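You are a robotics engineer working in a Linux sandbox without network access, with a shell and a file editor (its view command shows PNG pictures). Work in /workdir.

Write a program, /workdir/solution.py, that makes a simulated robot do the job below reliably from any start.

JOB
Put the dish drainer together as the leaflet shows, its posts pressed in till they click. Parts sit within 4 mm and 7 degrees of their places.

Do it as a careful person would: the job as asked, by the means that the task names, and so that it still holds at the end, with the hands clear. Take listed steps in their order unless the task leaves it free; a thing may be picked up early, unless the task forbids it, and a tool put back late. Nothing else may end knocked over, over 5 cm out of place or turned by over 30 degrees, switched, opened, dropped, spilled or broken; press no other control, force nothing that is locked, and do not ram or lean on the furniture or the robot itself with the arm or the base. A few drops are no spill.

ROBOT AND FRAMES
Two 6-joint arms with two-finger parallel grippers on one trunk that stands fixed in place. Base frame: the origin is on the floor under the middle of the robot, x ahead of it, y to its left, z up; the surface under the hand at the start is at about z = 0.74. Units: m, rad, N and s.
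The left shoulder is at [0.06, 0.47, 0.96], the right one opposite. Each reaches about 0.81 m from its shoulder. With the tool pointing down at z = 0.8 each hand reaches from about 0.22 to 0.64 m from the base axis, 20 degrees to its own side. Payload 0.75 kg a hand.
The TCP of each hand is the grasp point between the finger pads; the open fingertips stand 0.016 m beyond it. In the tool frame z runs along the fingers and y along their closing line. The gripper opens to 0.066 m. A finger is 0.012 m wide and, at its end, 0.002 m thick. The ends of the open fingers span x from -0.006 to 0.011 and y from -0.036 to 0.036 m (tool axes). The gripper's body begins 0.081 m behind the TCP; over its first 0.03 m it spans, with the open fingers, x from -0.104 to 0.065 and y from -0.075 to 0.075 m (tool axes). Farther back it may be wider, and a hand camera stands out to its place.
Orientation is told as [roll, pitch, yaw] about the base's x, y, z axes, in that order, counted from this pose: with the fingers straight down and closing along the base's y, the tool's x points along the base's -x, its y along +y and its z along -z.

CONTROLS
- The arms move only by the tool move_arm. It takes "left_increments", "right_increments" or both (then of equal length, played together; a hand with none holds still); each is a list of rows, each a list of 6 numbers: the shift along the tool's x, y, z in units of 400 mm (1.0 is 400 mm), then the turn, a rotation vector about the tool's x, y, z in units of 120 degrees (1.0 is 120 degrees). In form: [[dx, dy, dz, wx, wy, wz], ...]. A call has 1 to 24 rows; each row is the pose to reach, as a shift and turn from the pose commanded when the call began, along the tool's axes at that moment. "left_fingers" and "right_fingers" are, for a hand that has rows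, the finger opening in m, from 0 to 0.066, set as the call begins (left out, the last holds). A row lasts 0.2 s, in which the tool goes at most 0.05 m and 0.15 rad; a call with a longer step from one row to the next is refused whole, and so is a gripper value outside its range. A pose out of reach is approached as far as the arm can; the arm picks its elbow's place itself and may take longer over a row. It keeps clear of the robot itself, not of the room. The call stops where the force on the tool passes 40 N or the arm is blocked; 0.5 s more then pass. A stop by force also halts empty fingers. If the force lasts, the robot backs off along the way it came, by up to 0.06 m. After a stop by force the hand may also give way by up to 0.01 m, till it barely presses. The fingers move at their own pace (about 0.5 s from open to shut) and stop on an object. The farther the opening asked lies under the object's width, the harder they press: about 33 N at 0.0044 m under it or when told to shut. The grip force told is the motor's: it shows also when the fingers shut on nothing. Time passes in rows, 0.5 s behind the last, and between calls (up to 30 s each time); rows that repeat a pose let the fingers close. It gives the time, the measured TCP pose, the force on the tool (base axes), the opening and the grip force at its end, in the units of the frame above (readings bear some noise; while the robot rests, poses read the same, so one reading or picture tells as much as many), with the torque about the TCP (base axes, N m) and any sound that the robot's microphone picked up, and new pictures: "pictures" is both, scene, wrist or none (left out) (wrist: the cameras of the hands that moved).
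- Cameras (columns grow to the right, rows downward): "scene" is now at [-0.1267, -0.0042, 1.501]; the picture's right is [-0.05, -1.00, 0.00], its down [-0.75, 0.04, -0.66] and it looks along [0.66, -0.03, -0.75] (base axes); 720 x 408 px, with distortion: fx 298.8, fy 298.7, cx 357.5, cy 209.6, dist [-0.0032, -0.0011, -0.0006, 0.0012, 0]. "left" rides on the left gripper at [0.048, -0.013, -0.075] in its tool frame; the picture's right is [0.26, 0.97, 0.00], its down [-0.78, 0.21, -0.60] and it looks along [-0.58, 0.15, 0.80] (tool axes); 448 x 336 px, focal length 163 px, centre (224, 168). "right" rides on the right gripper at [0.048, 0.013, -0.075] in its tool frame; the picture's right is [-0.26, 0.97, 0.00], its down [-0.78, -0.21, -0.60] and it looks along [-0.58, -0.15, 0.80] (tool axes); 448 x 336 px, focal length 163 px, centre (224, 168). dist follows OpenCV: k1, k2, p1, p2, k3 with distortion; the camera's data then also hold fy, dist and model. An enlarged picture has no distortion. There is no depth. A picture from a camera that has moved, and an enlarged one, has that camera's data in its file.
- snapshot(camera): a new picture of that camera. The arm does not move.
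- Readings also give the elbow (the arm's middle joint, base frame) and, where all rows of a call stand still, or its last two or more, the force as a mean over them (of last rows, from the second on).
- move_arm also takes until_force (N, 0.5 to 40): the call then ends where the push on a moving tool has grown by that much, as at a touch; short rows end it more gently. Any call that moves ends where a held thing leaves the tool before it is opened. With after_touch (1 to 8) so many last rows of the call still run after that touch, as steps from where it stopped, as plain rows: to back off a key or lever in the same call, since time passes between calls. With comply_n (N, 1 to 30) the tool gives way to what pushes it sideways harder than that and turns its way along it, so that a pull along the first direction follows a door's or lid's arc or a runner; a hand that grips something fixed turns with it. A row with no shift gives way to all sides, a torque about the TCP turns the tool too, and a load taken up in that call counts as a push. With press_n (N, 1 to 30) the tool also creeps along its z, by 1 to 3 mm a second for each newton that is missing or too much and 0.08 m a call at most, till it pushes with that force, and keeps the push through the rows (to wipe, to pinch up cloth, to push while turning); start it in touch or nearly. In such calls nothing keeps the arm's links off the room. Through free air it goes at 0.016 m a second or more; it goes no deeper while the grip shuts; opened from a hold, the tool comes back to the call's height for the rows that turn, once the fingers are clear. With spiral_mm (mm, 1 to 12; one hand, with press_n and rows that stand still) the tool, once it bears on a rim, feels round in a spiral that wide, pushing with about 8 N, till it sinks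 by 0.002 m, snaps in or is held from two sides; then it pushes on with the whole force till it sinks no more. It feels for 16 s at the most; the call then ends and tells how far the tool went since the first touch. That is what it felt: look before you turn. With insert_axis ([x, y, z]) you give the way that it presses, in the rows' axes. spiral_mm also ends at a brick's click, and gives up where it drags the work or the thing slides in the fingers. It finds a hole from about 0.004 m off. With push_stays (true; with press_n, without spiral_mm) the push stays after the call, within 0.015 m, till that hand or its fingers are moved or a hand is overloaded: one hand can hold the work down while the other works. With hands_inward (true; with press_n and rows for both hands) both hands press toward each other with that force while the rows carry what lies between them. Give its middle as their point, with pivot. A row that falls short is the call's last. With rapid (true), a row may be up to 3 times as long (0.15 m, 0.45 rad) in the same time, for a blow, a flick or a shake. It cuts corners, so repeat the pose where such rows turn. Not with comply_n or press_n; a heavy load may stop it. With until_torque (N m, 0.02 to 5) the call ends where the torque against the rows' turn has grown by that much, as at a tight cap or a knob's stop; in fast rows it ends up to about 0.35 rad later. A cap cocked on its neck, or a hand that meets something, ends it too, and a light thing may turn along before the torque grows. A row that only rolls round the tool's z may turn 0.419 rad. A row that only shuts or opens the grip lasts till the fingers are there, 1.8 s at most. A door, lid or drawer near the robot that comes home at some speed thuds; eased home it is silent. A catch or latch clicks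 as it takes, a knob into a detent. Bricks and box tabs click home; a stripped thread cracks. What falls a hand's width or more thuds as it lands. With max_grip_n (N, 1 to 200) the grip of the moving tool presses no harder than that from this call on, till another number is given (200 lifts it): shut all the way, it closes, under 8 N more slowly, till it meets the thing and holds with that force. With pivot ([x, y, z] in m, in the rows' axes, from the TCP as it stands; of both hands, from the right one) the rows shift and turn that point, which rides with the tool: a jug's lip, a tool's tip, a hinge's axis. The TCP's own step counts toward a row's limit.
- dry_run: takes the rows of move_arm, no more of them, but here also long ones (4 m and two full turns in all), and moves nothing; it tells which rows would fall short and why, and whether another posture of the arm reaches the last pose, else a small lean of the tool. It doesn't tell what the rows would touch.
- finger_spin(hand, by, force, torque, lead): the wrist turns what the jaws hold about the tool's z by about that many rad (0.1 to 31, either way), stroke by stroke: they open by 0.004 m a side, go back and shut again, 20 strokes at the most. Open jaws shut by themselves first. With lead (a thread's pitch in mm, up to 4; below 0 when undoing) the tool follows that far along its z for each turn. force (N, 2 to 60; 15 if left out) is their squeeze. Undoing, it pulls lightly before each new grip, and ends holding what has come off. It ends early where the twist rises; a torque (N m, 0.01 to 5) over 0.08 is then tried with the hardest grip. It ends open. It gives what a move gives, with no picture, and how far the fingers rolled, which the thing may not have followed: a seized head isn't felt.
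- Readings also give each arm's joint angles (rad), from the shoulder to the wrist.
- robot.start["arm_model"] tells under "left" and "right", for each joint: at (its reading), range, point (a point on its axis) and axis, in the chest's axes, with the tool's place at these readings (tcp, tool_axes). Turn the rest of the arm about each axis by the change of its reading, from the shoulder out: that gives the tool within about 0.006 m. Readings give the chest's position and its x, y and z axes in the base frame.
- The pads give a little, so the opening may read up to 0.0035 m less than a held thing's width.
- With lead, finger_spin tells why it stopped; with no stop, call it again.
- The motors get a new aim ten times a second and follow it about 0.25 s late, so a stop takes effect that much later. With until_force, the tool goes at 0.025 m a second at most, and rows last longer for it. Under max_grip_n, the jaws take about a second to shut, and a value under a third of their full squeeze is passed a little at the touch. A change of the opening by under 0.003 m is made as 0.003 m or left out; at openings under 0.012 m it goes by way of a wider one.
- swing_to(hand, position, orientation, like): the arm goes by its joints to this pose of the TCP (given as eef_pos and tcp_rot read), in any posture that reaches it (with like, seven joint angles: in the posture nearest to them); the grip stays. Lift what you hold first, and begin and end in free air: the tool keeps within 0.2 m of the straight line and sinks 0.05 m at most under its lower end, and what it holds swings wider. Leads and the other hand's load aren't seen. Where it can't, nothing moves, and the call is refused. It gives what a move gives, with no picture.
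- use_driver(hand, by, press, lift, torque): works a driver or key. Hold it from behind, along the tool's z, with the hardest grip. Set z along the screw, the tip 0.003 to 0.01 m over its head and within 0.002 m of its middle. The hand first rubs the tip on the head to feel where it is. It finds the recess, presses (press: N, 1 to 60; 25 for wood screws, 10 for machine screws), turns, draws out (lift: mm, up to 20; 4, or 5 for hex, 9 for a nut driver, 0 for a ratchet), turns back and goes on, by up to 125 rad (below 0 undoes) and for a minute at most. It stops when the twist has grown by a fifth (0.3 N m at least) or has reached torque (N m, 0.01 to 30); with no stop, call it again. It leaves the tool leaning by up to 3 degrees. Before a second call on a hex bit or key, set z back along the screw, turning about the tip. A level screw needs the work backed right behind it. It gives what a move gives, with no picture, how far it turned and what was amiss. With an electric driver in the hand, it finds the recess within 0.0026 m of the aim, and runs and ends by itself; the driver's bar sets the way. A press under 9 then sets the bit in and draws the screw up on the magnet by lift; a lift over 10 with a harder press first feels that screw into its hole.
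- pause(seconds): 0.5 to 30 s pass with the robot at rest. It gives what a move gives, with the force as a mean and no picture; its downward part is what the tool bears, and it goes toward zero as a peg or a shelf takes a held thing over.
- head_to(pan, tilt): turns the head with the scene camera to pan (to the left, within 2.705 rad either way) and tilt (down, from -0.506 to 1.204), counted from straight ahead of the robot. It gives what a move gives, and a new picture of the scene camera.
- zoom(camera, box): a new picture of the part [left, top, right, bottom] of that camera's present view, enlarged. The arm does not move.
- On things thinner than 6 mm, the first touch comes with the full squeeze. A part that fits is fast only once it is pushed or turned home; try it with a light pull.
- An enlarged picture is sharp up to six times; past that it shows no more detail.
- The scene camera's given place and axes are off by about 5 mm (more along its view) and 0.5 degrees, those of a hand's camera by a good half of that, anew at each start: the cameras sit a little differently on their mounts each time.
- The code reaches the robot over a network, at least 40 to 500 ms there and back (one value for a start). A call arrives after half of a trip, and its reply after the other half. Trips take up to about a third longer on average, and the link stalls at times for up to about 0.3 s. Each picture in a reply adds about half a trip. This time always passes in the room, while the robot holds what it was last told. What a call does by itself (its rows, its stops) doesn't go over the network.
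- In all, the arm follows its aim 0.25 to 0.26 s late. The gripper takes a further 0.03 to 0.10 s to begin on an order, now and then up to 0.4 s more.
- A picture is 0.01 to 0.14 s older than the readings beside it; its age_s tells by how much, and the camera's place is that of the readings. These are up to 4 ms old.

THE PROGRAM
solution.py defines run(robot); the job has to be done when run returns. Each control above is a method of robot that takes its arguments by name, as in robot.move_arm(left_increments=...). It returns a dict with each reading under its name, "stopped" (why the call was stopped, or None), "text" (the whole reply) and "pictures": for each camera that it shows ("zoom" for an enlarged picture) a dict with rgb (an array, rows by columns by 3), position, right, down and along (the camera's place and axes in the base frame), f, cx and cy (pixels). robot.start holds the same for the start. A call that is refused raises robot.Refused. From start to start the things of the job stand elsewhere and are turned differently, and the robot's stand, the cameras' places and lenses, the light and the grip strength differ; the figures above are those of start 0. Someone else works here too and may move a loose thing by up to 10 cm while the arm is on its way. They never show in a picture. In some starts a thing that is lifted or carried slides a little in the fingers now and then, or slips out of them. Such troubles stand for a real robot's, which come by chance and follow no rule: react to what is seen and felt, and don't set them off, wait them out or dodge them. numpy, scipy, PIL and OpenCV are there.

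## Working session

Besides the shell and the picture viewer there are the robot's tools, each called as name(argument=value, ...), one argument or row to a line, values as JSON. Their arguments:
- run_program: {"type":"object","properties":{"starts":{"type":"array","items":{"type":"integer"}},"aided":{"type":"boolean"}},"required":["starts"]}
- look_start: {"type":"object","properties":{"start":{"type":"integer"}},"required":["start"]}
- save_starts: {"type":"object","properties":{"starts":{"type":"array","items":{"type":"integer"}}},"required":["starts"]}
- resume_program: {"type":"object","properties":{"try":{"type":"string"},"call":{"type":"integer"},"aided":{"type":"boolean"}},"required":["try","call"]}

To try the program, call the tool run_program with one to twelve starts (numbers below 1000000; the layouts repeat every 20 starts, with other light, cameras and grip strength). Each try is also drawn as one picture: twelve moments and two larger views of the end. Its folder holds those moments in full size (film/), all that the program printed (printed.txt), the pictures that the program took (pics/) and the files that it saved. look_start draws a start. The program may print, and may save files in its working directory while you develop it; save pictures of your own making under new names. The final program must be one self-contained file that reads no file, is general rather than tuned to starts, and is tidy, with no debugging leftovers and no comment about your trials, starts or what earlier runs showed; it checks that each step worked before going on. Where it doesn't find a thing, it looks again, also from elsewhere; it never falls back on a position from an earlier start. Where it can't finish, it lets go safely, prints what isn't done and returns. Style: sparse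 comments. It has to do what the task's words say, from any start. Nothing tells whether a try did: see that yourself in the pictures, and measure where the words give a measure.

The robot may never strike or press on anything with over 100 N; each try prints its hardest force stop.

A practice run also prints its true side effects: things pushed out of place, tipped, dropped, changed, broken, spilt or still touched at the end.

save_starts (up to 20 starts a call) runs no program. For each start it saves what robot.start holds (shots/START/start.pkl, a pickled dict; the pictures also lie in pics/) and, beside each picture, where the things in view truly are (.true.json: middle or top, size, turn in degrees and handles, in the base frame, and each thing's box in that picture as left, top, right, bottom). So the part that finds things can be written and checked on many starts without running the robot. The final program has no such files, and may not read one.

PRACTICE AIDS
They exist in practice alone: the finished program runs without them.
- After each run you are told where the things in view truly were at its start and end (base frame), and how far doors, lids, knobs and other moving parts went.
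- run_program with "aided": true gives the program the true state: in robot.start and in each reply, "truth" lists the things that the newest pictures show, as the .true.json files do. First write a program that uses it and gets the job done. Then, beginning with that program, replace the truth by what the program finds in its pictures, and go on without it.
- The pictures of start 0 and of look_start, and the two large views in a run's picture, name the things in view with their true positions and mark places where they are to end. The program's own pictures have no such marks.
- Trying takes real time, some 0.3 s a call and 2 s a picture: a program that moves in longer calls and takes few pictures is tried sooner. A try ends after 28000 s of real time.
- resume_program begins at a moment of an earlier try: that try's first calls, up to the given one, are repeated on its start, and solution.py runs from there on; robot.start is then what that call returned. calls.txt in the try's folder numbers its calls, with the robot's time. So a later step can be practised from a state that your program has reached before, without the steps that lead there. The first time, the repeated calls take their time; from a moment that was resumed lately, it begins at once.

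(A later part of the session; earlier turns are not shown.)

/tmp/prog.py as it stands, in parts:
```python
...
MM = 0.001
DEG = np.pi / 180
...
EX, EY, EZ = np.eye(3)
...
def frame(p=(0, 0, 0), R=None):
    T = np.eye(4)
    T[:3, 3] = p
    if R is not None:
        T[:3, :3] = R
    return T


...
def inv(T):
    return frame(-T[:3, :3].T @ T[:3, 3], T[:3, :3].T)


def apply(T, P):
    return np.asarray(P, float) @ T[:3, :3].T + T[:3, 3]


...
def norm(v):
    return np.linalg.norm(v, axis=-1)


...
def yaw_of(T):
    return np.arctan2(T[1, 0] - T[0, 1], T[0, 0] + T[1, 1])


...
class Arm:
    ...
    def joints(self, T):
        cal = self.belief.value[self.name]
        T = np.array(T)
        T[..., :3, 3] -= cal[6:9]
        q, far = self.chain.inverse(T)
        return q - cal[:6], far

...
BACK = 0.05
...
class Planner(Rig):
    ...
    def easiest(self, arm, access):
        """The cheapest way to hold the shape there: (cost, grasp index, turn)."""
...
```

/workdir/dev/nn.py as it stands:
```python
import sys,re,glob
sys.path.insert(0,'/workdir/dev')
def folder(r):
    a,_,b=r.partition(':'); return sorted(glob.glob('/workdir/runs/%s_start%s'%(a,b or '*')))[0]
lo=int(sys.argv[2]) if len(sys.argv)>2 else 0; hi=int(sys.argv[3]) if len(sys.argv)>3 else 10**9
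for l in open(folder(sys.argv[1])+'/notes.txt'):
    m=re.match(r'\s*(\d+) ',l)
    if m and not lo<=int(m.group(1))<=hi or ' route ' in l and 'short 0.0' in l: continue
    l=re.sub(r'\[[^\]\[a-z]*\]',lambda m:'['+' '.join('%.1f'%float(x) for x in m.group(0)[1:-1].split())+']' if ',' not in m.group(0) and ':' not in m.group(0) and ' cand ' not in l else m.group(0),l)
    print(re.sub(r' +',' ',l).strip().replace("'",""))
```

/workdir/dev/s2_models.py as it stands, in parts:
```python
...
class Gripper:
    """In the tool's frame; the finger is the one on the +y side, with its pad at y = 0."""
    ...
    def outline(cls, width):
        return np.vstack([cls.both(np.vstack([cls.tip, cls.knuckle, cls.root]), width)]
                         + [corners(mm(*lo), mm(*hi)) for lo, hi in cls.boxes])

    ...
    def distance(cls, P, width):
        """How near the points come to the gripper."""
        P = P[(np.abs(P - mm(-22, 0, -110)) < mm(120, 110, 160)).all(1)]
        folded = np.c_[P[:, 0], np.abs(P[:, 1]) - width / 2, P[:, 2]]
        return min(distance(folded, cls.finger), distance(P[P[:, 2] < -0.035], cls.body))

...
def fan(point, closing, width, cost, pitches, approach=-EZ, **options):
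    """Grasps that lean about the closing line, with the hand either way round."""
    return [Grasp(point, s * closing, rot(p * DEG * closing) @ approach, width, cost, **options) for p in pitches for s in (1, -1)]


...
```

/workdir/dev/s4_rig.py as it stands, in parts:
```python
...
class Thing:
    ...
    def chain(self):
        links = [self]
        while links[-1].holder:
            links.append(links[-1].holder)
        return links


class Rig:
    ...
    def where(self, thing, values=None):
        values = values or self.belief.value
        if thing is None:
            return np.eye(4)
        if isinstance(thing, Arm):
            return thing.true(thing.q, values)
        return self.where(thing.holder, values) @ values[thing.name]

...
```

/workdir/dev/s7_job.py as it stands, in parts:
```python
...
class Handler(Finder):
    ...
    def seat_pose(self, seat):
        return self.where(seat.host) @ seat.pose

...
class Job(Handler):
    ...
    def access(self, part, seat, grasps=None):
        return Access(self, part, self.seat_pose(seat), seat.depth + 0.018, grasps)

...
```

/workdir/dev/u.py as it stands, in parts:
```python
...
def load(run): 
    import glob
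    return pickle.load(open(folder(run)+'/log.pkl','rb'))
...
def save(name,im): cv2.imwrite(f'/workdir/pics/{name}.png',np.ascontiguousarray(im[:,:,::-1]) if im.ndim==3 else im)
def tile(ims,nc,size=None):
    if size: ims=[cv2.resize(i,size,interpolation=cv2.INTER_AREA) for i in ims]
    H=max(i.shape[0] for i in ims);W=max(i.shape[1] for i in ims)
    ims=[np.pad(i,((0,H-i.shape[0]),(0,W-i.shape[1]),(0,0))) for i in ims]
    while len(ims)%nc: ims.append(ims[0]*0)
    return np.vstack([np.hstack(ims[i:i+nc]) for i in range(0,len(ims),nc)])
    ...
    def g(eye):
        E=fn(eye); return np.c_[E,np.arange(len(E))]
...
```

```bash
cd /workdir/dev; cat > f1.py <<'E'
from off import *
import off
off.note=lambda *a:None
class U(pickle.Unpickler):
    def persistent_load(s,p): return None if p[0]=='log' else getattr(off,p[1])
j=U(open('/workdir/runs/022_start10/state_592.pkl','rb')).load()
posts,seats=j.steps[-1]
print('base',j.where(j.base)[:3,3],yaw_of(j.where(j.base))/DEG,'board',j.where(j.post_board)[:3,3],yaw_of(j.where(j.post_board))/DEG)
for a in j.arms.values(): print(a.name,j.belief.value[a.name][:6]/DEG,j.belief.value[a.name][6:9]/MM,a.chain.shoulder,a.chain.hand,norm(a.chain.upper),a.chain.fore)
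p=posts[0]
for s in seats+j.racks[p]:
    acc=j.access(p,s)
    print(j.seat_pose(s)[:3,3])
    for a in j.arms.values():
        far=np.max([a.joints(T)[1] for T in (acc.tools,acc.tools@frame(-BACK*EZ),frame(acc.lift)@acc.tools)],0)
        c,f,t=j.easiest(a,acc)
        print('  ',a.name,'%.2f'%c,f,t,'minfar',far.min(1).round(3), 'reach ok',np.isfinite(acc.reach[a]).sum(1))
E
python f1.py
```

```text
base [ 0.53 -0.    0.74] -93.49406093469455 board [ 0.52 -0.31  0.74] -92.57955410724479
left [-0.39  0.07 -0.17  2.84 -1.34  0.41] [-1.53 -3.89  2.04] [0.06 0.47 0.96] 0.1998139417881877 0.30581355181724507 0.30000244997774955
right [-0.17  0.42 -0.45 -2.66  2.61  1.59] [ 0.7  -1.81  1.11] [ 0.06 -0.47  0.96] 0.1998171389712315 0.3058481269479597 0.3000025833146771
[0.61 0.12 0.75]
   left 0.37 4 4 minfar [0.46 0.47 0.49 0.52 0.56 0.59 0.62 0.66 0.62 0.58 0.55 0.52 0.49 0.47 0.46] reach ok [1 3 8 7 7 2 0 0 0 2 6 6 8 3 0]
   right inf 0 0 minfar [0.62 0.63 0.66 0.68 0.71 0.75 0.78 0.81 0.78 0.74 0.71 0.68 0.65 0.63 0.62] reach ok [0 0 0 0 0 0 0 0 0 0 0 0 0 0 0]
[0.6  0.04 0.75]
   left 0.69 3 3 minfar [0.51 0.52 0.54 0.57 0.6  0.63 0.67 0.7  0.66 0.63 0.59 0.56 0.54 0.52 0.5 ] reach ok [0 2 5 4 0 0 0 0 0 0 0 5 5 2 0]
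   right inf 0 0 minfar [0.56 0.57 0.59 0.62 0.65 0.68 0.72 0.75 0.71 0.68 0.65 0.61 0.59 0.57 0.56] reach ok [0 1 1 0 0 0 0 0 0 0 0 0 0 1 0]
[ 0.6  -0.05  0.75]
   left inf 0 0 minfar [0.56 0.57 0.59 0.62 0.65 0.68 0.72 0.75 0.71 0.68 0.64 0.61 0.59 0.57 0.56] reach ok [0 1 1 0 0 0 0 0 0 0 0 0 2 1 0]
   right 0.76 3 10 minfar [0.5  0.51 0.53 0.56 0.59 0.63 0.66 0.69 0.66 0.62 0.59 0.56 0.53 0.51 0.5 ] reach ok [0 3 4 5 1 0 0 0 0 0 1 4 4 2 0]
[ 0.59 -0.13  0.75]
   left inf 0 0 minfar [0.61 0.62 0.65 0.67 0.7  0.74 0.78 0.81 0.77 0.73 0.7  0.67 0.64 0.62 0.61] reach ok [0 0 0 0 0 0 0 0 0 0 0 0 0 0 0]
   right 0.18 9 21 minfar [0.45 0.46 0.48 0.51 0.54 0.57 0.61 0.64 0.6  0.57 0.53 0.5  0.48 0.46 0.45] reach ok [1 4 7 8 8 6 0 0 0 5 8 8 7 3 1]
[ 0.6  -0.23  0.75]
   left inf 0 0 minfar [0.7  0.71 0.73 0.76 0.79 0.82 0.86 0.89 0.85 0.82 0.79 0.76 0.73 0.71 0.7 ] reach ok [0 0 0 0 0 0 0 0 0 0 0 0 0 0 0]
   right 0.07 8 18 minfar [0.41 0.42 0.44 0.47 0.5  0.54 0.57 0.6  0.57 0.53 0.5  0.47 0.44 0.42 0.41] reach ok [ 3  6  8 10 11 10  9  0  8  9 10 10  8  4  3]
[ 0.6  -0.29  0.75]
   left inf 0 0 minfar [0.74 0.76 0.78 0.8  0.83 0.87 0.9  0.94 0.9  0.86 0.83 0.8  0.77 0.75 0.74] reach ok [0 0 0 0 0 0 0 0 0 0 0 0 0 0 0]
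   right inf 0 0 minfar [0.39 0.4  0.42 0.45 0.48 0.52 0.55 0.58 0.54 0.51 0.47 0.44 0.42 0.4  0.39] reach ok [ 2  6  8 10 12 12 14 23 12 11 12 10  8  6  2]
[ 0.6  -0.34  0.75]
   left inf 0 0 minfar [0.79 0.8  0.82 0.85 0.88 0.91 0.95 0.98 0.94 0.91 0.87 0.84 0.82 0.8  0.78] reach ok [0 0 0 0 0 0 0 0 0 0 0 0 0 0 0]
   right inf 0 0 minfar [0.37 0.38 0.4  0.43 0.46 0.5  0.53 0.56 0.53 0.49 0.46 0.42 0.4  0.38 0.36] reach ok [ 3  6  9 11 13 14 17 23 16 13 12 10  9  5  3]
[ 0.6  -0.4   0.75]
   left inf 0 0 minfar [0.83 0.84 0.87 0.89 0.92 0.96 0.99 1.02 0.99 0.95 0.92 0.89 0.86 0.84 0.83] reach ok [0 0 0 0 0 0 0 0 0 0 0 0 0 0 0]
   right inf 0 0 minfar [0.35 0.37 0.39 0.42 0.45 0.48 0.52 0.55 0.51 0.48 0.44 0.41 0.39 0.36 0.35] reach ok [ 2  4  8 11 14 15 21 22 18 14 14 11  8  4  2]
```

View /workdir/runs/022_start10/film.png

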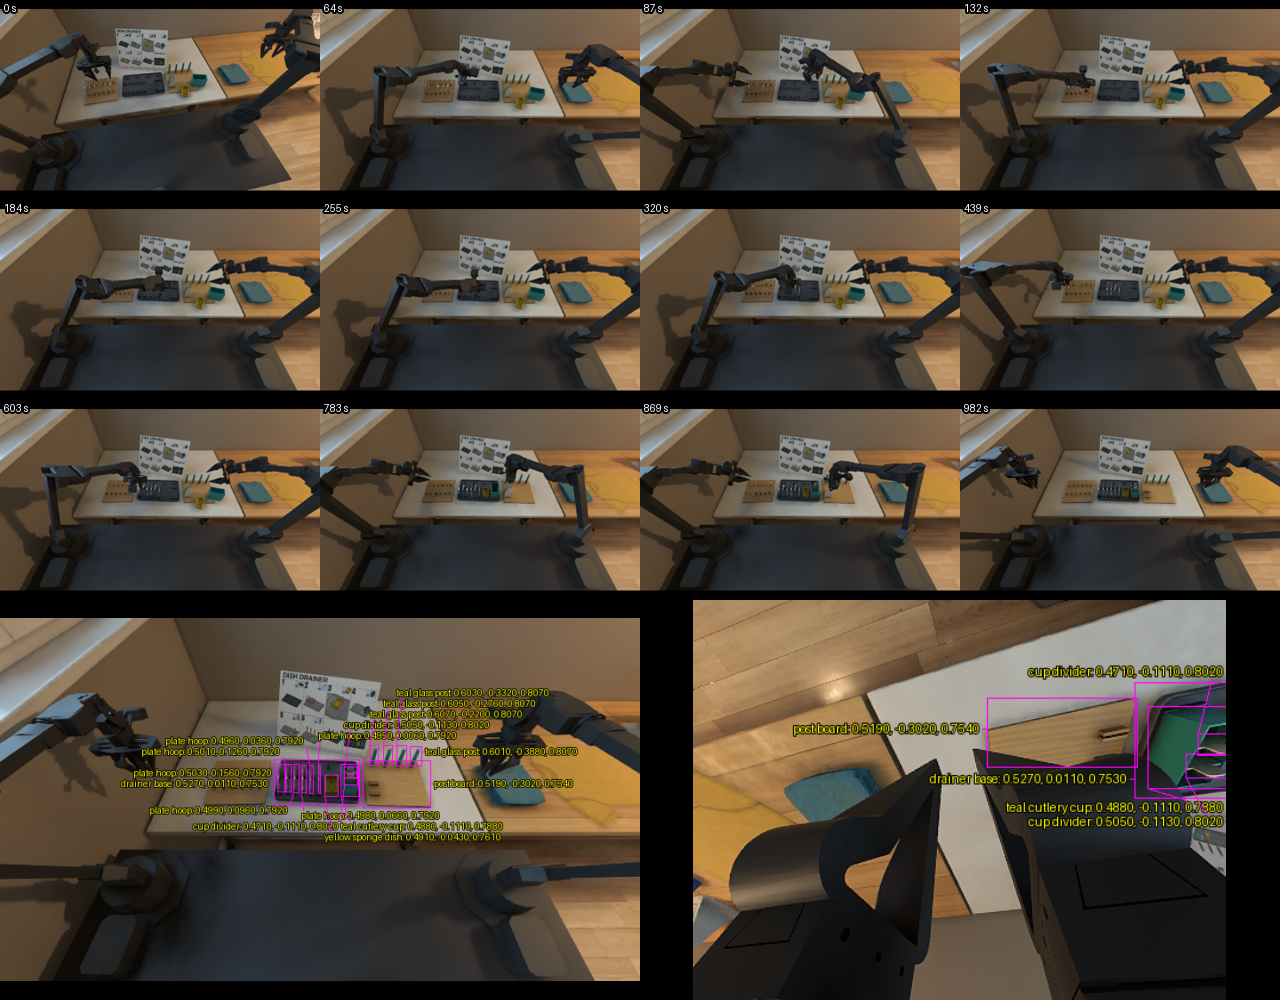

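```bash
cd /workdir/dev; cat > f2.py <<'E'
from off import *
import off
off.note=lambda *a:None
class U(pickle.Unpickler):
    def persistent_load(s,p): return None if p[0]=='log' else getattr(off,p[1])
j=U(open('/workdir/runs/022_start10/state_592.pkl','rb')).load()
posts,seats=j.steps[-1]
p=posts[0]
for s,a in ((seats[1],j.arms['right']),(seats[2],j.arms['left'])):
    G=fan((0,0,84),EY,13.5,0.0,[-70,-65,-60,-55,-50,-45,-40,40,45,50,55,60,65,70])[::2]
    acc=j.access(p,s,G)
    stops=(acc.tools,acc.tools@frame(-BACK*EZ),frame(acc.lift)@acc.tools)
    far=np.max([a.joints(T)[1] for T in stops],0)
    for f,t in zip(*np.where(far<0.602)):
        T=acc.tools[f,t]; q=a.joints(T)[0]; g=G[f]
        cl=[]
        for th in j.things:
            if th is p: continue
            d=Gripper.distance(apply(inv(T),apply(j.where(th),th.shape.cloud)),g.opening); cl.append((d,th.name))
        cl.append((distance(apply(T,Gripper.outline(g.opening)),j.keep_out),'leaf'))
        cl.sort()
        print(a.name,f,t,'lean %.0f far %.3f'%(np.arccos(-T[2,2])/DEG,far[f,t]),'camup' if T[2,0]>0 else 'camdn',q,np.isfinite(acc.reach[a][f,t]),[(round(d/MM),n) for d,n in cl[:2]])
print(a.chain.range)
E
python f2.py
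```

```text
right 0 7 lean 70 far 0.593 camdn [ 0.93  1.26  0.61 -1.33  0.64  1.59] False [(-5, 'hoop 2'), (-4, 'hoop 1')]
right 0 8 lean 70 far 0.567 camdn [ 0.86  1.11  0.92 -1.74  0.33  1.92] False [(-5, 'hoop 1'), (1, 'hoop 3')]
right 0 9 lean 70 far 0.556 camdn [ 0.77  1.06  1.02 -2.86  0.12  2.89] False [(-4, 'hoop 1'), (-1, 'hoop 2')]
right 0 10 lean 70 far 0.563 camdn [ 0.68  1.09  0.96  1.98  0.27 -2.09] False [(1, 'hoop 1'), (4, 'hoop 2')]
right 0 11 lean 70 far 0.586 camdn [ 0.6   1.2   0.72  1.51  0.56 -1.72] False [(8, 'hoop 1'), (10, 'divider 2')]
right 1 7 lean 65 far 0.597 camdn [ 0.92  1.26  0.54 -1.12  0.66  1.39] False [(-11, 'hoop 2'), (-5, 'hoop 1')]
right 1 8 lean 65 far 0.572 camdn [ 0.85  1.1   0.87 -1.36  0.31  1.53] False [(-11, 'hoop 1'), (-1, 'hoop 2')]
right 1 9 lean 65 far 0.562 camdn [ 0.77  1.06  0.97 -1.96 -0.    2.  ] False [(-7, 'hoop 1'), (5, 'hoop 2')]
right 1 10 lean 65 far 0.568 camdn [ 0.68  1.08  0.91  1.51  0.23 -1.62] False [(5, 'hoop 2'), (7, 'hoop 1')]
right 1 11 lean 65 far 0.590 camdn [ 0.61  1.21  0.66  1.27  0.57 -1.49] False [(11, 'hoop 1'), (11, 'hoop 2')]
right 2 8 lean 60 far 0.579 camdn [ 0.85  1.11  0.8  -0.96  0.34  1.14] True [(-13, 'hoop 1'), (0, 'hoop 2')]
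right 2 9 lean 60 far 0.570 camdn [ 0.77  1.06  0.9  -0.21  0.09  0.24] False [(-5, 'hoop 1'), (9, 'hoop 3')]
right 2 10 lean 60 far 0.576 camdn [ 0.69  1.09  0.84  1.01  0.27 -1.12] False [(7, 'hoop 2'), (9, 'hoop 1')]
right 2 11 lean 60 far 0.596 camdn [ 0.62  1.23  0.56  1.04  0.61 -1.26] False [(12, 'hoop 2'), (13, 'hoop 1')]
right 3 8 lean 55 far 0.588 camdn [ 0.84  1.14  0.69 -0.65  0.44  0.83] True [(-8, 'hoop 1'), (2, 'hoop 2')]
right 3 9 lean 55 far 0.579 camdn [ 0.77  1.08  0.8  -0.06  0.25  0.1 ] False [(-3, 'hoop 1'), (9, 'hoop 3')]
right 3 10 lean 55 far 0.585 camdn [ 0.69  1.12  0.74  0.67  0.38 -0.78] True [(10, 'hoop 2'), (12, 'hoop 1')]
right 4 8 lean 50 far 0.599 camdn [ 0.83  1.2   0.52 -0.43  0.59  0.61] False [(-1, 'hoop 1'), (4, 'hoop 2')]
right 4 9 lean 50 far 0.591 camdn [ 0.77  1.13  0.66 -0.02  0.43  0.05] True [(1, 'hoop 1'), (11, 'hoop 3')]
right 4 10 lean 50 far 0.596 camdn [ 0.7   1.17  0.58  0.46  0.53 -0.57] False [(12, 'hoop 2'), (14, 'hoop 1')]
right 8 21 lean 45 far 0.600 camup [ 0.77  1.18  0.52  0.    0.6  -3.11] False [(8, 'cutlery cup'), (11, 'hoop 1')]
right 9 20 lean 50 far 0.595 camup [ 0.83  1.17  0.59 -0.46  0.56 -2.49] False [(-10, 'hoop 1'), (10, 'hoop 2')]
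right 9 21 lean 50 far 0.587 camup [ 0.77  1.11  0.71 -0.02  0.4  -3.08] False [(2, 'cutlery cup'), (7, 'hoop 1')]
right 9 22 lean 50 far 0.592 camup [0.7  1.15 0.64 0.49 0.5  2.54] False [(-10, 'cutlery cup'), (-2, 'divider 2')]
right 10 20 lean 55 far 0.585 camup [ 0.84  1.13  0.73 -0.69  0.42 -2.27] True [(-13, 'hoop 1'), (7, 'hoop 2')]
right 10 21 lean 55 far 0.576 camup [ 0.77  1.07  0.84 -0.07  0.23 -3.03] False [(-2, 'cutlery cup'), (4, 'hoop 1')]
right 10 22 lean 55 far 0.582 camup [0.69 1.11 0.77 0.71 0.36 2.32] True [(-17, 'cutlery cup'), (-9, 'divider 2')]
right 10 23 lean 55 far 0.601 camup [0.62 1.26 0.46 0.84 0.69 2.07] False [(-12, 'cutlery cup'), (12, 'sponge dish')]
right 11 19 lean 60 far 0.601 camup [ 0.91  1.28  0.46 -0.94  0.7  -1.93] False [(-17, 'hoop 1'), (-15, 'hoop 2')]
right 11 20 lean 60 far 0.577 camup [ 0.85  1.11  0.83 -1.01  0.33 -1.95] True [(-16, 'hoop 1'), (5, 'sponge dish')]
right 11 21 lean 60 far 0.567 camup [ 0.77  1.06  0.92 -0.26  0.07 -2.85] False [(-2, 'cutlery cup'), (2, 'hoop 1')]
right 11 22 lean 60 far 0.573 camup [0.69 1.09 0.87 1.08 0.26 1.95] False [(-16, 'cutlery cup'), (-8, 'divider 2')]
right 11 23 lean 60 far 0.594 camup [0.62 1.22 0.6  1.07 0.6  1.84] False [(-11, 'cutlery cup'), (7, 'sponge dish')]
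right 12 19 lean 65 far 0.596 camup [ 0.92  1.26  0.57 -1.15  0.65 -1.72] False [(-17, 'hoop 2'), (-15, 'hoop 1')]
right 12 20 lean 65 far 0.570 camup [ 0.85  1.1   0.89 -1.41  0.31 -1.55] False [(-17, 'hoop 1'), (-4, 'sponge dish')]
right 12 21 lean 65 far 0.560 camup [ 0.77  1.06  0.99 -2.31  0.01 -0.8 ] False [(-3, 'sponge dish'), (-1, 'cutlery cup')]
right 12 22 lean 65 far 0.566 camup [0.68 1.08 0.93 1.58 0.23 1.45] False [(-15, 'cutlery cup'), (-7, 'divider 2')]
right 12 23 lean 65 far 0.589 camup [0.61 1.2  0.68 1.3  0.56 1.61] False [(-11, 'cutlery cup'), (6, 'sponge dish')]
right 13 19 lean 70 far 0.592 camup [ 0.93  1.26  0.63 -1.35  0.64 -1.52] False [(-14, 'hoop 1'), (-13, 'hoop 2')]
right 13 20 lean 70 far 0.566 camup [ 0.86  1.11  0.94 -1.78  0.33 -1.18] False [(-12, 'sponge dish'), (-12, 'hoop 1')]
right 13 21 lean 70 far 0.555 camup [ 0.77  1.07  1.03 -2.88  0.13 -0.23] False [(-8, 'sponge dish'), (-2, 'hoop 2')]
right 13 22 lean 70 far 0.562 camup [0.68 1.09 0.97 2.03 0.27 1.01] False [(-14, 'cutlery cup'), (-12, 'sponge dish')]
right 13 23 lean 70 far 0.585 camup [0.6  1.21 0.73 1.53 0.56 1.39] False [(-10, 'cutlery cup'), (5, 'base')]
left 0 1 lean 70 far 0.600 camdn [ 0.58  1.32  0.48  1.26  0.79 -1.56] False [(2, 'hoop 2'), (7, 'hoop 3')]
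left 0 2 lean 70 far 0.571 camdn [ 0.65  1.13  0.88  1.64  0.46 -1.88] False [(-5, 'hoop 3'), (-5, 'hoop 2')]
left 0 3 lean 70 far 0.556 camdn [ 0.74  1.07  1.01  2.48  0.21 -2.59] False [(-11, 'hoop 2'), (-3, 'hoop 3')]
left 0 4 lean 70 far 0.559 camdn [ 0.83  1.08  0.99 -2.17  0.28  2.21] False [(-5, 'hoop 2'), (-4, 'hoop 1')]
left 0 5 lean 70 far 0.579 camdn [ 0.91  1.17  0.8  -1.6   0.56  1.76] False [(-4, 'hoop 1'), (2, 'hoop 2')]
left 1 2 lean 65 far 0.576 camdn [ 0.66  1.13  0.83  1.31  0.44 -1.56] False [(-4, 'hoop 3'), (-3, 'hoop 2')]
left 1 3 lean 65 far 0.562 camdn [ 0.74  1.06  0.96  1.67  0.13 -1.78] False [(-14, 'hoop 2'), (-4, 'hoop 3')]
left 1 4 lean 65 far 0.565 camdn [ 0.82  1.07  0.94 -1.6   0.23  1.64] False [(-11, 'hoop 2'), (-10, 'hoop 1')]
left 1 5 lean 65 far 0.583 camdn [ 0.9   1.17  0.74 -1.34  0.56  1.5 ] False [(-11, 'hoop 1'), (8, 'hoop 2')]
left 2 2 lean 60 far 0.582 camdn [ 0.66  1.13  0.76  0.98  0.48 -1.22] True [(-1, 'hoop 3'), (0, 'hoop 2')]
left 2 3 lean 60 far 0.570 camdn [ 0.74  1.07  0.89  0.58  0.19 -0.69] False [(-13, 'hoop 2'), (-1, 'hoop 3')]
left 2 4 lean 60 far 0.572 camdn [ 0.82  1.08  0.87 -0.96  0.28  1.  ] False [(-12, 'hoop 1'), (-10, 'hoop 2')]
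left 2 5 lean 60 far 0.590 camdn [ 0.89  1.18  0.66 -1.07  0.6   1.23] False [(-14, 'hoop 1'), (7, 'hoop 2')]
left 3 2 lean 55 far 0.591 camdn [ 0.67  1.16  0.65  0.69  0.57 -0.94] False [(1, 'hoop 2'), (6, 'hoop 3')]
left 3 3 lean 55 far 0.579 camdn [ 0.74  1.09  0.8   0.25  0.33 -0.36] False [(-5, 'hoop 2'), (6, 'hoop 1')]
left 3 4 lean 55 far 0.582 camdn [ 0.82  1.1   0.77 -0.58  0.39  0.62] True [(-7, 'hoop 1'), (-6, 'hoop 2')]
left 3 5 lean 55 far 0.598 camdn [ 0.88  1.22  0.53 -0.83  0.69  0.99] False [(-8, 'hoop 1'), (8, 'hoop 2')]
left 4 2 lean 50 far 0.602 camdn [ 0.68  1.23  0.46  0.48  0.72 -0.72] False [(4, 'hoop 2'), (14, 'hoop 3')]
left 4 3 lean 50 far 0.591 camdn [ 0.74  1.13  0.66  0.13  0.51 -0.24] True [(1, 'hoop 2'), (9, 'hoop 1')]
left 4 4 lean 50 far 0.593 camdn [ 0.81  1.15  0.63 -0.39  0.55  0.43] False [(-2, 'hoop 1'), (0, 'hoop 2')]
left 8 15 lean 45 far 0.599 camup [0.75 1.19 0.52 0.07 0.68 2.96] False [(-14, 'hoop 3'), (-4, 'hoop 4')]
left 8 16 lean 45 far 0.602 camup [ 0.81  1.21  0.48 -0.29  0.72 -2.81] False [(-14, 'hoop 2'), (-5, 'hoop 3')]
left 9 14 lean 50 far 0.598 camup [0.68 1.2  0.54 0.51 0.68 2.38] False [(-19, 'hoop 4'), (-7, 'hoop 3')]
left 9 15 lean 50 far 0.587 camup [0.74 1.12 0.71 0.14 0.48 2.89] True [(-21, 'hoop 3'), (-9, 'hoop 4')]
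left 9 16 lean 50 far 0.589 camup [ 0.81  1.13  0.68 -0.41  0.52 -2.68] True [(-21, 'hoop 2'), (-9, 'hoop 3')]
left 10 14 lean 55 far 0.588 camup [0.67 1.15 0.69 0.73 0.55 2.16] True [(-24, 'hoop 4'), (-10, 'hoop 3')]
left 10 15 lean 55 far 0.576 camup [0.74 1.08 0.83 0.28 0.31 2.75] False [(-23, 'hoop 3'), (-13, 'hoop 4')]
left 10 16 lean 55 far 0.578 camup [ 0.82  1.09  0.81 -0.62  0.37 -2.47] True [(-24, 'hoop 2'), (-12, 'hoop 3')]
left 10 17 lean 55 far 0.595 camup [ 0.89  1.21  0.58 -0.86  0.66 -2.11] False [(-24, 'hoop 1'), (-3, 'hoop 2')]
left 11 14 lean 60 far 0.580 camup [0.66 1.13 0.79 1.02 0.47 1.87] True [(-23, 'hoop 4'), (-13, 'hoop 3')]
left 11 15 lean 60 far 0.567 camup [0.74 1.06 0.92 0.67 0.17 2.36] False [(-23, 'hoop 3'), (-9, 'hoop 2')]
left 11 16 lean 60 far 0.569 camup [ 0.82  1.08  0.9  -1.03  0.26 -2.06] False [(-24, 'hoop 2'), (-8, 'hoop 3')]
left 11 17 lean 60 far 0.587 camup [ 0.9   1.18  0.69 -1.1   0.59 -1.86] False [(-24, 'hoop 1'), (-3, 'hoop 2')]
left 12 13 lean 65 far 0.602 camup [0.59 1.33 0.43 1.09 0.81 1.74] False [(-9, 'hoop 5'), (-1, 'hoop 4')]
left 12 14 lean 65 far 0.574 camup [0.65 1.13 0.85 1.36 0.44 1.54] False [(-21, 'hoop 4'), (-16, 'hoop 3')]
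left 12 15 lean 65 far 0.560 camup [0.74 1.06 0.98 1.84 0.13 1.19] False [(-23, 'hoop 3'), (-12, 'hoop 2')]
left 12 16 lean 65 far 0.563 camup [ 0.82  1.08  0.96 -1.69  0.23 -1.41] False [(-23, 'hoop 2'), (-7, 'hoop 1')]
left 12 17 lean 65 far 0.582 camup [ 0.9   1.17  0.77 -1.37  0.56 -1.6 ] False [(-23, 'hoop 1'), (-3, 'hoop 2')]
left 13 13 lean 70 far 0.599 camup [0.58 1.32 0.5  1.28 0.79 1.56] False [(-7, 'hoop 5'), (-3, 'base')]
left 13 14 lean 70 far 0.569 camup [0.65 1.13 0.9  1.67 0.46 1.23] False [(-18, 'hoop 4'), (-18, 'hoop 3')]
left 13 15 lean 70 far 0.555 camup [0.74 1.07 1.02 2.53 0.23 0.51] False [(-15, 'hoop 3'), (-7, 'hoop 2')]
left 13 16 lean 70 far 0.558 camup [ 0.83  1.08  1.   -2.22  0.29 -0.88] False [(-16, 'hoop 2'), (-6, 'hoop 1')]
left 13 17 lean 70 far 0.578 camup [ 0.91  1.17  0.81 -1.63  0.56 -1.35] False [(-17, 'hoop 1'), (-3, 'hoop 2')]
[[-3.05  3.05]
 [-1.82  1.22]
 [ 0.03  3.11]
 [-3.05  3.05]
 [-1.83  2.2 ]
 [-3.05  3.05]]
```

```bash
cd /workdir/dev; python nn.py 022:1 | grep -E "see (base|post board|hoop board)" | awk '{print}' | cut -c1-70 | awk 'NR%2==0' | head -70; cat v4.py; cat u.py
```

```text
8 see post board [scene] 0 s0.41 n237 x0.5
13 see base [left] 0 s0.95 n490 x1.6
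18 see base [left] 0 s0.95 n480 x0.9
25 see base [right] 0 s0.92 n496 x1.5
30 see base [right] 0 s0.90 n484 x2.0
36 see hoop board [scene] 0 s0.64 n317 x0.4
57 see hoop board [left, scene] 0 s0.64 n421 x0.9
78 see base [left, scene, right] 0 s0.78 n769 x1.2
108 see hoop board [left, scene] 0 s0.71 n459 x1.5
121 see base [left, scene, right] 0 s0.83 n1008 x0.8
153 see hoop board [scene] 0 s0.66 n326 x2.3
174 see hoop board [left, scene] 0 s0.71 n513 x1.5
195 see base [left, scene, right] 0 s0.81 n764 x1.0
225 see hoop board [left, scene] 0 s0.70 n430 x1.0
238 see base [left, scene, right] 0 s0.80 n645 x0.8
269 see hoop board [scene] 0 s0.66 n340 x0.6
290 see hoop board [left, scene] 0 s0.67 n443 x0.6
310 see base [left, scene, right] 0 s0.73 n458 x1.2
341 see hoop board [left, scene] 0 s0.70 n408 x1.5
354 see base [left, scene, right] 0 s0.72 n512 x0.9
400 see base [right, scene, left] 0 s0.71 n462 x2.5
441 see base [right, scene, left] 0 s0.69 n318 x1.1
470 see post board [scene] 0 s0.54 n203 x0.4
489 see post board [right, scene] 0 s0.54 n311 x1.2
547 see post board [right, scene] 0 s0.55 n308 x0.6
592 see post board [scene] 0 s0.53 n252 x0.5
608 see post board [right, scene] 0 s0.60 n312 x1.3
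618 see base [right, scene, left] 0 s0.73 n521 x1.9
644 see base [scene] 0 s0.64 n334 x0.5
663 see base [left, scene] 0 s0.68 n464 x0.5
684 see base [left, scene, right] 0 s0.69 n457 x1.2
706 see post board [scene] 1 s0.52 n261 x0.4
726 see post board [right, scene] 0 s0.59 n311 x1.5
747 see base [right, scene, left] 0 s0.61 n406 x1.2
766 see post board [scene] 0 s0.52 n263 x1.4
781 see post board [right, scene] 0 s0.58 n321 x1.3
791 see base [right, scene, left] 0 s0.64 n418 x0.9
805 see base [right, scene, left] 1 s0.58 n402 x1.1
827 see post board [scene] 1 s0.53 n265 x0.5
847 see post board [right, scene] 0 s0.61 n311 x1.8
852 see base [right, scene, left] 1 s0.59 n246 x0.6
866 see base [right, scene, left] 1 s0.58 n247 x1.0
886 see base [scene] 1 s0.48 n316 x0.4
888 see post board [scene] 0 s0.53 n267 x1.7
# v4.py run things idx... : overlays
from off import *
ims=[]
for a in sys.argv[3:]:
    g,v=at_call(sys.argv[1],int(a)); im=overlay(g,v,[g.by[n] for n in sys.argv[2].split(',') if n],2); k=min(1,640/im.shape[1]); ims.append(cv2.resize(im,None,fx=k,fy=k,interpolation=cv2.INTER_AREA))
save('v',tile(ims,2 if len(ims)<5 else 3))
import pickle,numpy as np,cv2,sys
from x_lib import *
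np.set_printoptions(precision=4,suppress=True,linewidth=200)
def folder(r):
    import glob
    a,_,b=r.partition(':'); return sorted(glob.glob('/workdir/runs/%s_start%s'%(a,b or '*')))[0]
def load(run): 
    import glob
    return pickle.load(open(folder(run)+'/log.pkl','rb'))
def pics(L): return [(i,n,c,p) for i,(n,k,r,_) in enumerate(L) for c,p in r.get('pictures',{}).items()]
def bp(p,uv,z):
    uv=np.atleast_2d(uv).astype(float)
    d=p['along']+np.outer((uv[:,0]-p['cx'])/p['f'],p['right'])+np.outer((uv[:,1]-p['cy'])/p['f'],p['down'])
    return p['position']+d*((z-p['position'][2])/d[:,2])[:,None]
def save(name,im): cv2.imwrite(f'/workdir/pics/{name}.png',np.ascontiguousarray(im[:,:,::-1]) if im.ndim==3 else im)
def tile(ims,nc,size=None):
    if size: ims=[cv2.resize(i,size,interpolation=cv2.INTER_AREA) for i in ims]
    H=max(i.shape[0] for i in ims);W=max(i.shape[1] for i in ims)
    ims=[np.pad(i,((0,H-i.shape[0]),(0,W-i.shape[1]),(0,0))) for i in ims]
    while len(ims)%nc: ims.append(ims[0]*0)
    return np.vstack([np.hstack(ims[i:i+nc]) for i in range(0,len(ims),nc)])
from s1_core import *
def draw(sights,x=None,s=2,gain=None,crop=None):
    sights=sights if isinstance(sights,list) else [sights]
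    v=sights[0].view
    im=v.rgb.astype(float); 
    im=255*(im/np.percentile(im,99.5)).clip(0,1)**0.65
    im=cv2.resize(im.astype(np.uint8),None,fx=s,fy=s,interpolation=cv2.INTER_CUBIC)
    for q in sights:
        if x is not None: 
            if not q.prepare(x): continue
        d,c=q.offsets(1.5)
        for uv,dd,cc in zip(q.uv,d,c):
            col=(0,255,0) if cc>0.4 and abs(dd)<1.2 else (255,0,0)
            cv2.circle(im,(int(round(((uv[0]+.5)*s-.5)*4)),int(round(((uv[1]+.5)*s-.5)*4))),4,col,-1,cv2.LINE_AA,2)
    return im
def fingers(w):
    return [solid(np.vstack([corners((-.008,s*(w/2-.002),.019),(.013,s*(w/2+.005),.018)),corners((-.016,s*(w/2-.002),-.06),(.024,s*(w/2+.045),-.059))])) for s in(1,-1)]
def indexed(fn):
    def g(eye):
        E=fn(eye); return np.c_[E,np.arange(len(E))]
    return g
def geom_ba(fits,efn,G,keys,iters=4,reach=2,prior=.002):
    """fits: Fit objects whose sights use efn(eye,G)."""
    for it in range(iters):
        H=np.eye(len(keys))/prior**2; g=np.zeros(len(keys))
        for f in fits:
            f.refine((reach,reach))
            As=[];Bs=[];ds=[];ws=[]
            for s in f.seen():
                A=(s.jacobian(f.x,f.sigma)*s.normal[:,:,None]).sum(1)
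                T=s.place(f.x); eye=inv(T)[:3,3]; idx=s.E[:,11].astype(int)
                B=np.zeros((len(A),len(keys)))
                for j,k in enumerate(keys):
                    G[k]+=1e-7; E=s.edges(eye); G[k]-=1e-7
                    B[:,j]=((s.view.pixels(apply(T,E[idx,:3]))-s.uv)*s.normal).sum(1)/1e-7
                d,c=s.offsets(reach); As.append(A);Bs.append(B);ds.append(d);ws.append(c/(1+(d/(.4*reach))**2)**2)
            if not As: continue
            A,B,d,w=np.vstack(As),np.vstack(Bs),np.concatenate(ds),np.concatenate(ws)
            Haa=np.linalg.inv(A.T@(A*w[:,None])+np.eye(A.shape[1])); Hab=A.T@(B*w[:,None])
            H+=B.T@(B*w[:,None])-Hab.T@Haa@Hab; g+=B.T@(w*d)-Hab.T@Haa@(A.T@(w*d)-f.x/np.where(f.sigma>0,f.sigma,1))
        dz=np.linalg.solve(H,g)
        for k,z in zip(keys,dz): G[k]+=z
    sd=np.sqrt(np.diag(np.linalg.inv(H)))
    print(' '.join('%s=%.2f(%.2f)'%(k,G[k]*1000,s*1000) for k,s in zip(keys,sd)),'support %.2f'%np.mean([f.support for f in fits]))
def scatter(series,xr,yr,title='',size=(420,300)):
    W,H=size; im=np.full((H,W,3),255,np.uint8)
    X=lambda x:int((x-xr[0])/(xr[1]-xr[0])*(W-1)); Y=lambda y:int((yr[1]-y)/(yr[1]-yr[0])*(H-1))
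    for r,f,v in ((xr,X,1),(yr,Y,0)):
        st=[s for s in (.1,.2,.5,1,2,5,10,20,50,100) if (r[1]-r[0])/s<=12][0]
        for t in np.arange(np.ceil(r[0]/st)*st,r[1],st):
            c=(120,)*3 if abs(t)<1e-9 else (225,)*3
            cv2.line(im,*(((f(t),0),(f(t),H)) if v else ((0,f(t)),(W,f(t)))),c,1)
            cv2.putText(im,'%g'%round(t,2),(f(t)+2,H-3) if v else (2,f(t)-2),0,.33,(0,0,0))
    for (x,y),c in zip(series,[(220,0,0),(0,150,0),(0,0,230),(200,120,0),(160,0,160),(0,150,150)]*3):
        for a,b in zip(x,y): cv2.circle(im,(X(a),Y(b)),2,c,-1)
    cv2.putText(im,title,(40,14),0,.5,(0,0,0)); return im
```

```bash
cd /workdir/dev; python v4.py 022:1 "base" 886 && cp ../pics/v.png ../pics/va.png; python v4.py 022:1 "post board" 888 8 && cp ../pics/v.png ../pics/vb.png; python -c "
import cv2,numpy as np
from u import tile
cv2.imwrite('/workdir/pics/v.png',tile([cv2.imread('/workdir/pics/va.png'),cv2.imread('/workdir/pics/vb.png')],1))"
```

```text
(no output)
```

View /workdir/pics/v.png

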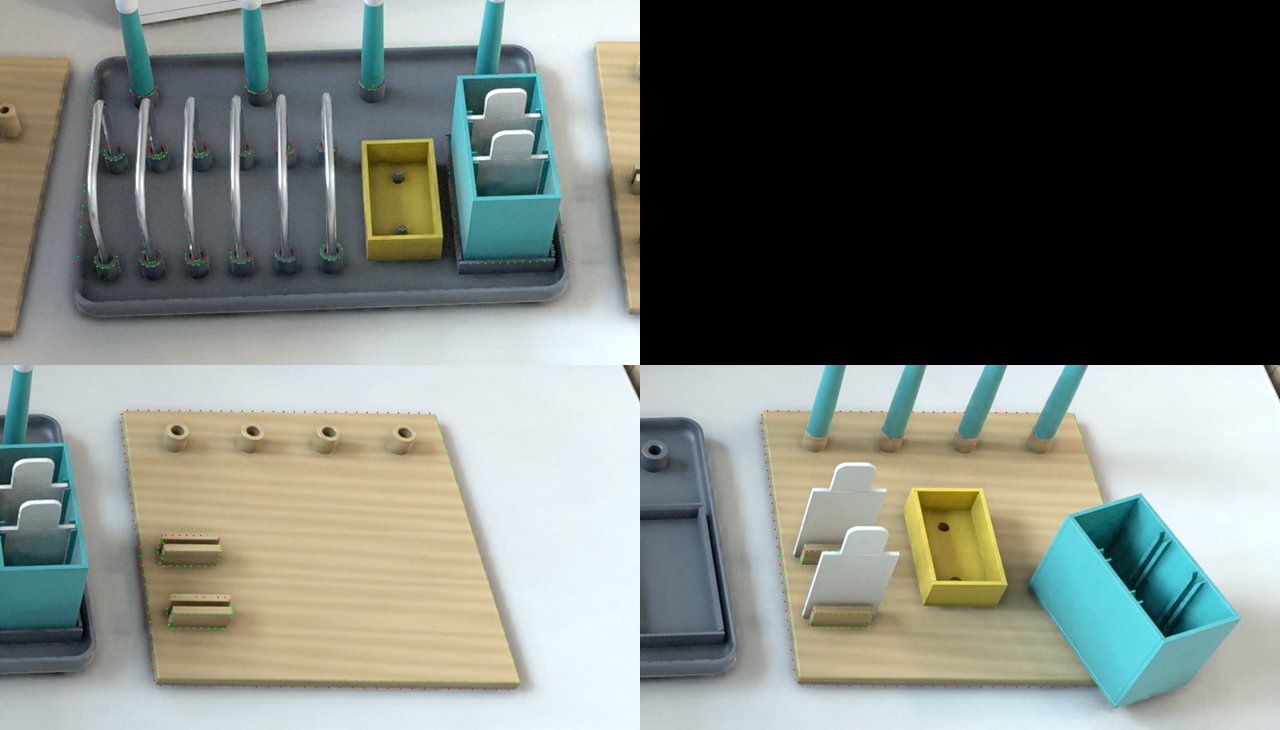

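```bash
cd /workdir; ls runs | tr '\n' ' '; echo; ls shots | tr '\n' ' '; cat dev/c7.py | head -40; cd dev; python - <<'E'
from u import *
ims=[cv2.imread(f'/workdir/shots/{n}/pics/000_scene.png')[:, :, ::-1] if __import__('os').path.exists(f'/workdir/shots/{n}/pics/000_scene.png') else None for n in range(20)]
print([i is None for i in ims]); import os; print(os.listdir('/workdir/shots/1/pics'))
E
```

```text
002_start1 003_start3 004_start3 005_start14 005_start2 006_start10 007_start14 008_start14 009_start14 010_start14 011_start14 012_start3 013_start3 014_start14 015_start14 016_start14 017_start14 018_start14 019_start14 020_start14 021_start14 022_start0 022_start1 022_start10 022_start7 
0 1 10 11 12 13 14 15 16 17 18 19 2 3 4 5 6 7 8 9 import sys,pickle,glob,numpy as np
sys.path.insert(0,'/workdir')
from solution import *
rows=[]
for run in sys.argv[1:]:
    L=pickle.load(open(glob.glob('/workdir/runs/%s*/log.pkl'%run)[0],'rb'))
    b=Belief(); arms={s:Arm(s,L[0][2],b) for s in ('left','right')}
    for name,k,r,st in L[1:]:
        if name!='move_arm': continue
        for s,a in arms.items():
            a.read(r)
            if s+'_increments' in k:
                a.command=a.command@twist(np.array(k[s+'_increments'][-1])*np.repeat([0.4,120*DEG],3))
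                if r['stopped']: a.command=a.reading; continue
                lead=a.chain.inverse(a.command)[0]-a.q
                tau=a.slope(np.zeros(3)).T@np.r_[r[s+'_ft_force'],r[s+'_ft_torque']]
                rows.append(np.r_[lead,tau])
R=np.array(rows)[-19:-1]; print(np.c_[R[:,:6]*1e3,R[:,6:]].round(1))
for j in range(6):
    A=np.c_[R[:,j],np.ones(len(R))]; c=np.linalg.lstsq(A,R[:,6+j],rcond=None)[0]
    print(j,'k %.1f off %.3f res %.3f sd %.3f'%(c[0],c[1],np.std(R[:,6+j]-A@c),np.std(R[:,6+j])),np.std(R[:,j]))
[False, False, False, False, False, False, False, False, False, False, False, False, False, False, False, False, False, False, False, False]
['000_scene.png', '000_left.json', '000_left.png', '000_scene.json', '000_scene.true.json', '000_right.true.json', '000_right.png', '000_left.true.json', '000_right.json']
```

```bash
cd /workdir/dev; python - <<'E'
from u import *
ims=[cv2.imread(f'/workdir/shots/{n}/pics/000_scene.png')[20:260,150:570, ::-1] for n in range(20)]
save('v',tile(ims,4,(400,229)))
E
```

```text
(no output)
```

View /workdir/pics/v.png

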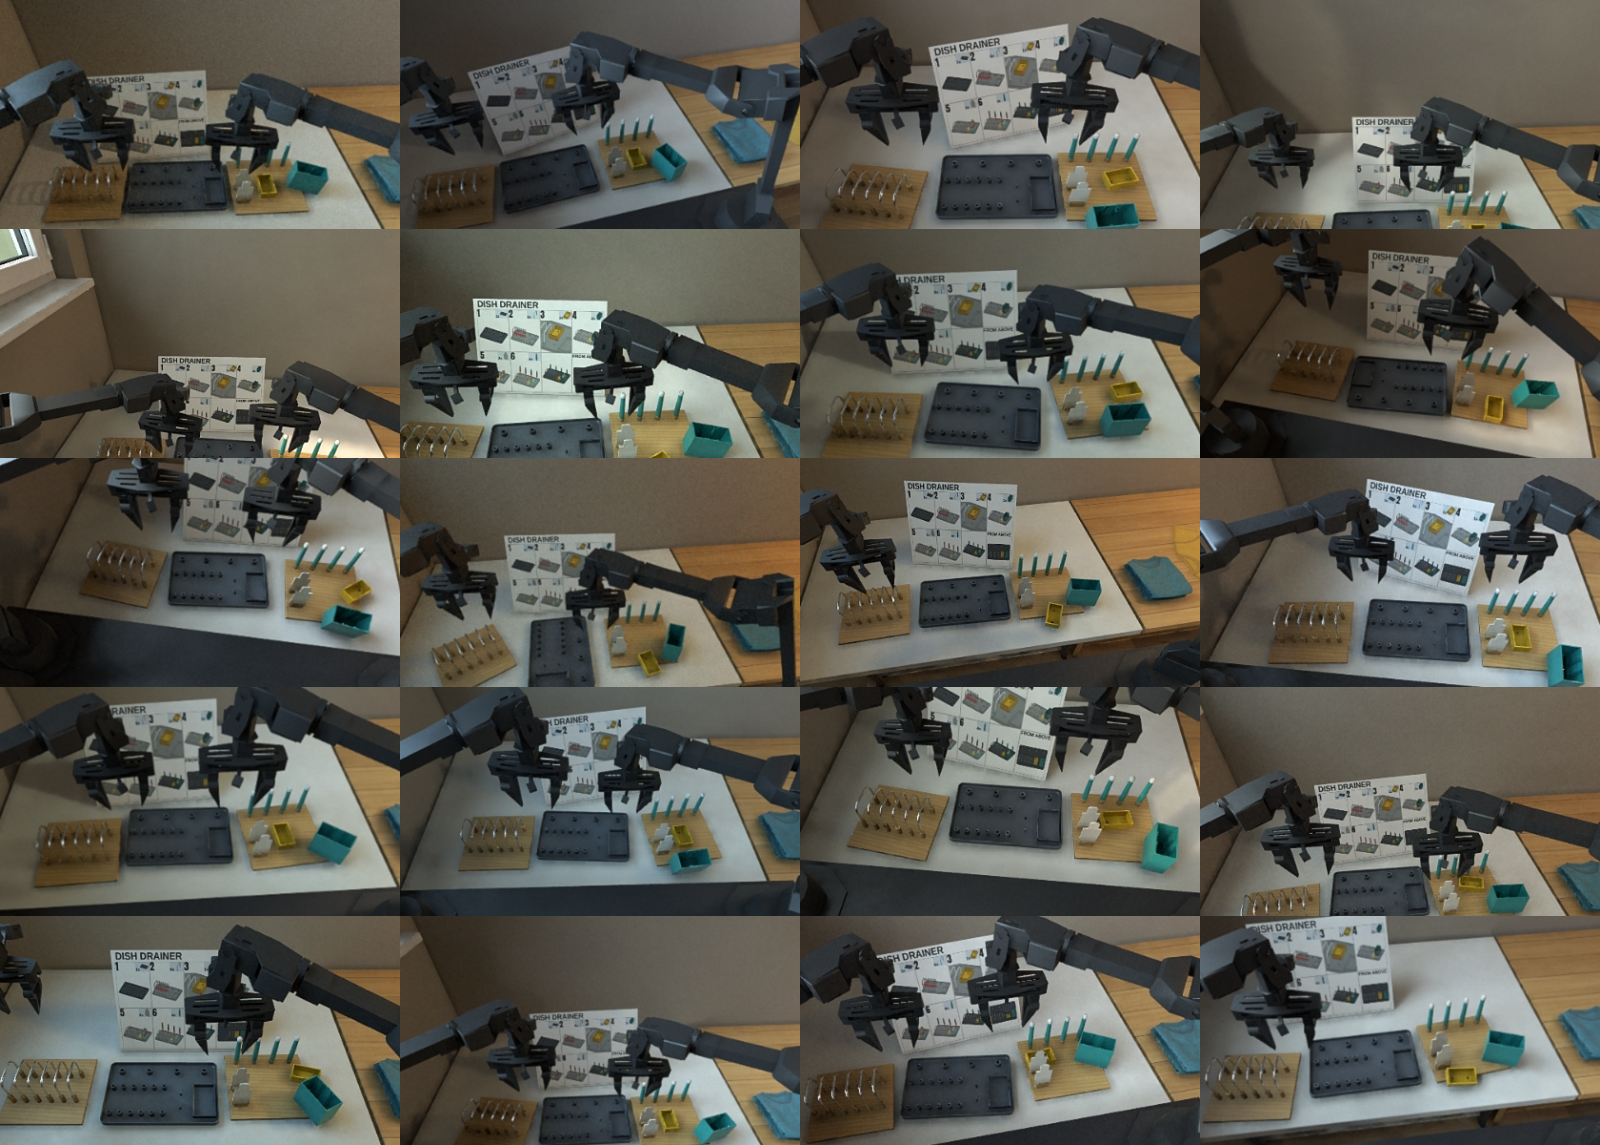

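```bash
cd /workdir/runs; for d in 022_start0 022_start1 022_start10 022_start7; do echo $d; ls -l --time-style=full-iso $d | awk '{print $7,$9}' | sort | sed -n '2,4p;$p'; done; tail -2 022_start1/calls.txt; tail -2 022_start1/notes.txt; cat 022_start0/printed.txt | tail -3; du -sh 022_start1; df -h /workdir | tail -1
```

```text
022_start0
22:02:08.682566643 solution.py
22:02:09.030809312 printed.txt
22:03:02.479352376 pics
22:03:02.479352376 pics
022_start1
00:00:00.000000000 calls.txt
00:00:00.000000000 film.png
22:02:08.834493493 solution.py
22:53:09.807462291 film
022_start10
00:00:00.000000000 calls.txt
00:00:00.000000000 film.png
22:02:08.699361512 solution.py
22:39:19.643431950 film
022_start7
22:02:08.491283774 solution.py
22:02:08.801854415 printed.txt
22:02:55.821869523 pics
22:02:55.821869523 pics
901 1707.8 s zoom
902 1709.0 s zoom
 902   see post 4 ['scene'] 0 s0.84 n62 x0.4
 902 cpu 247 calls 903
287M	022_start1
/dev/vda        252G  2.8G   79G   4% /
```

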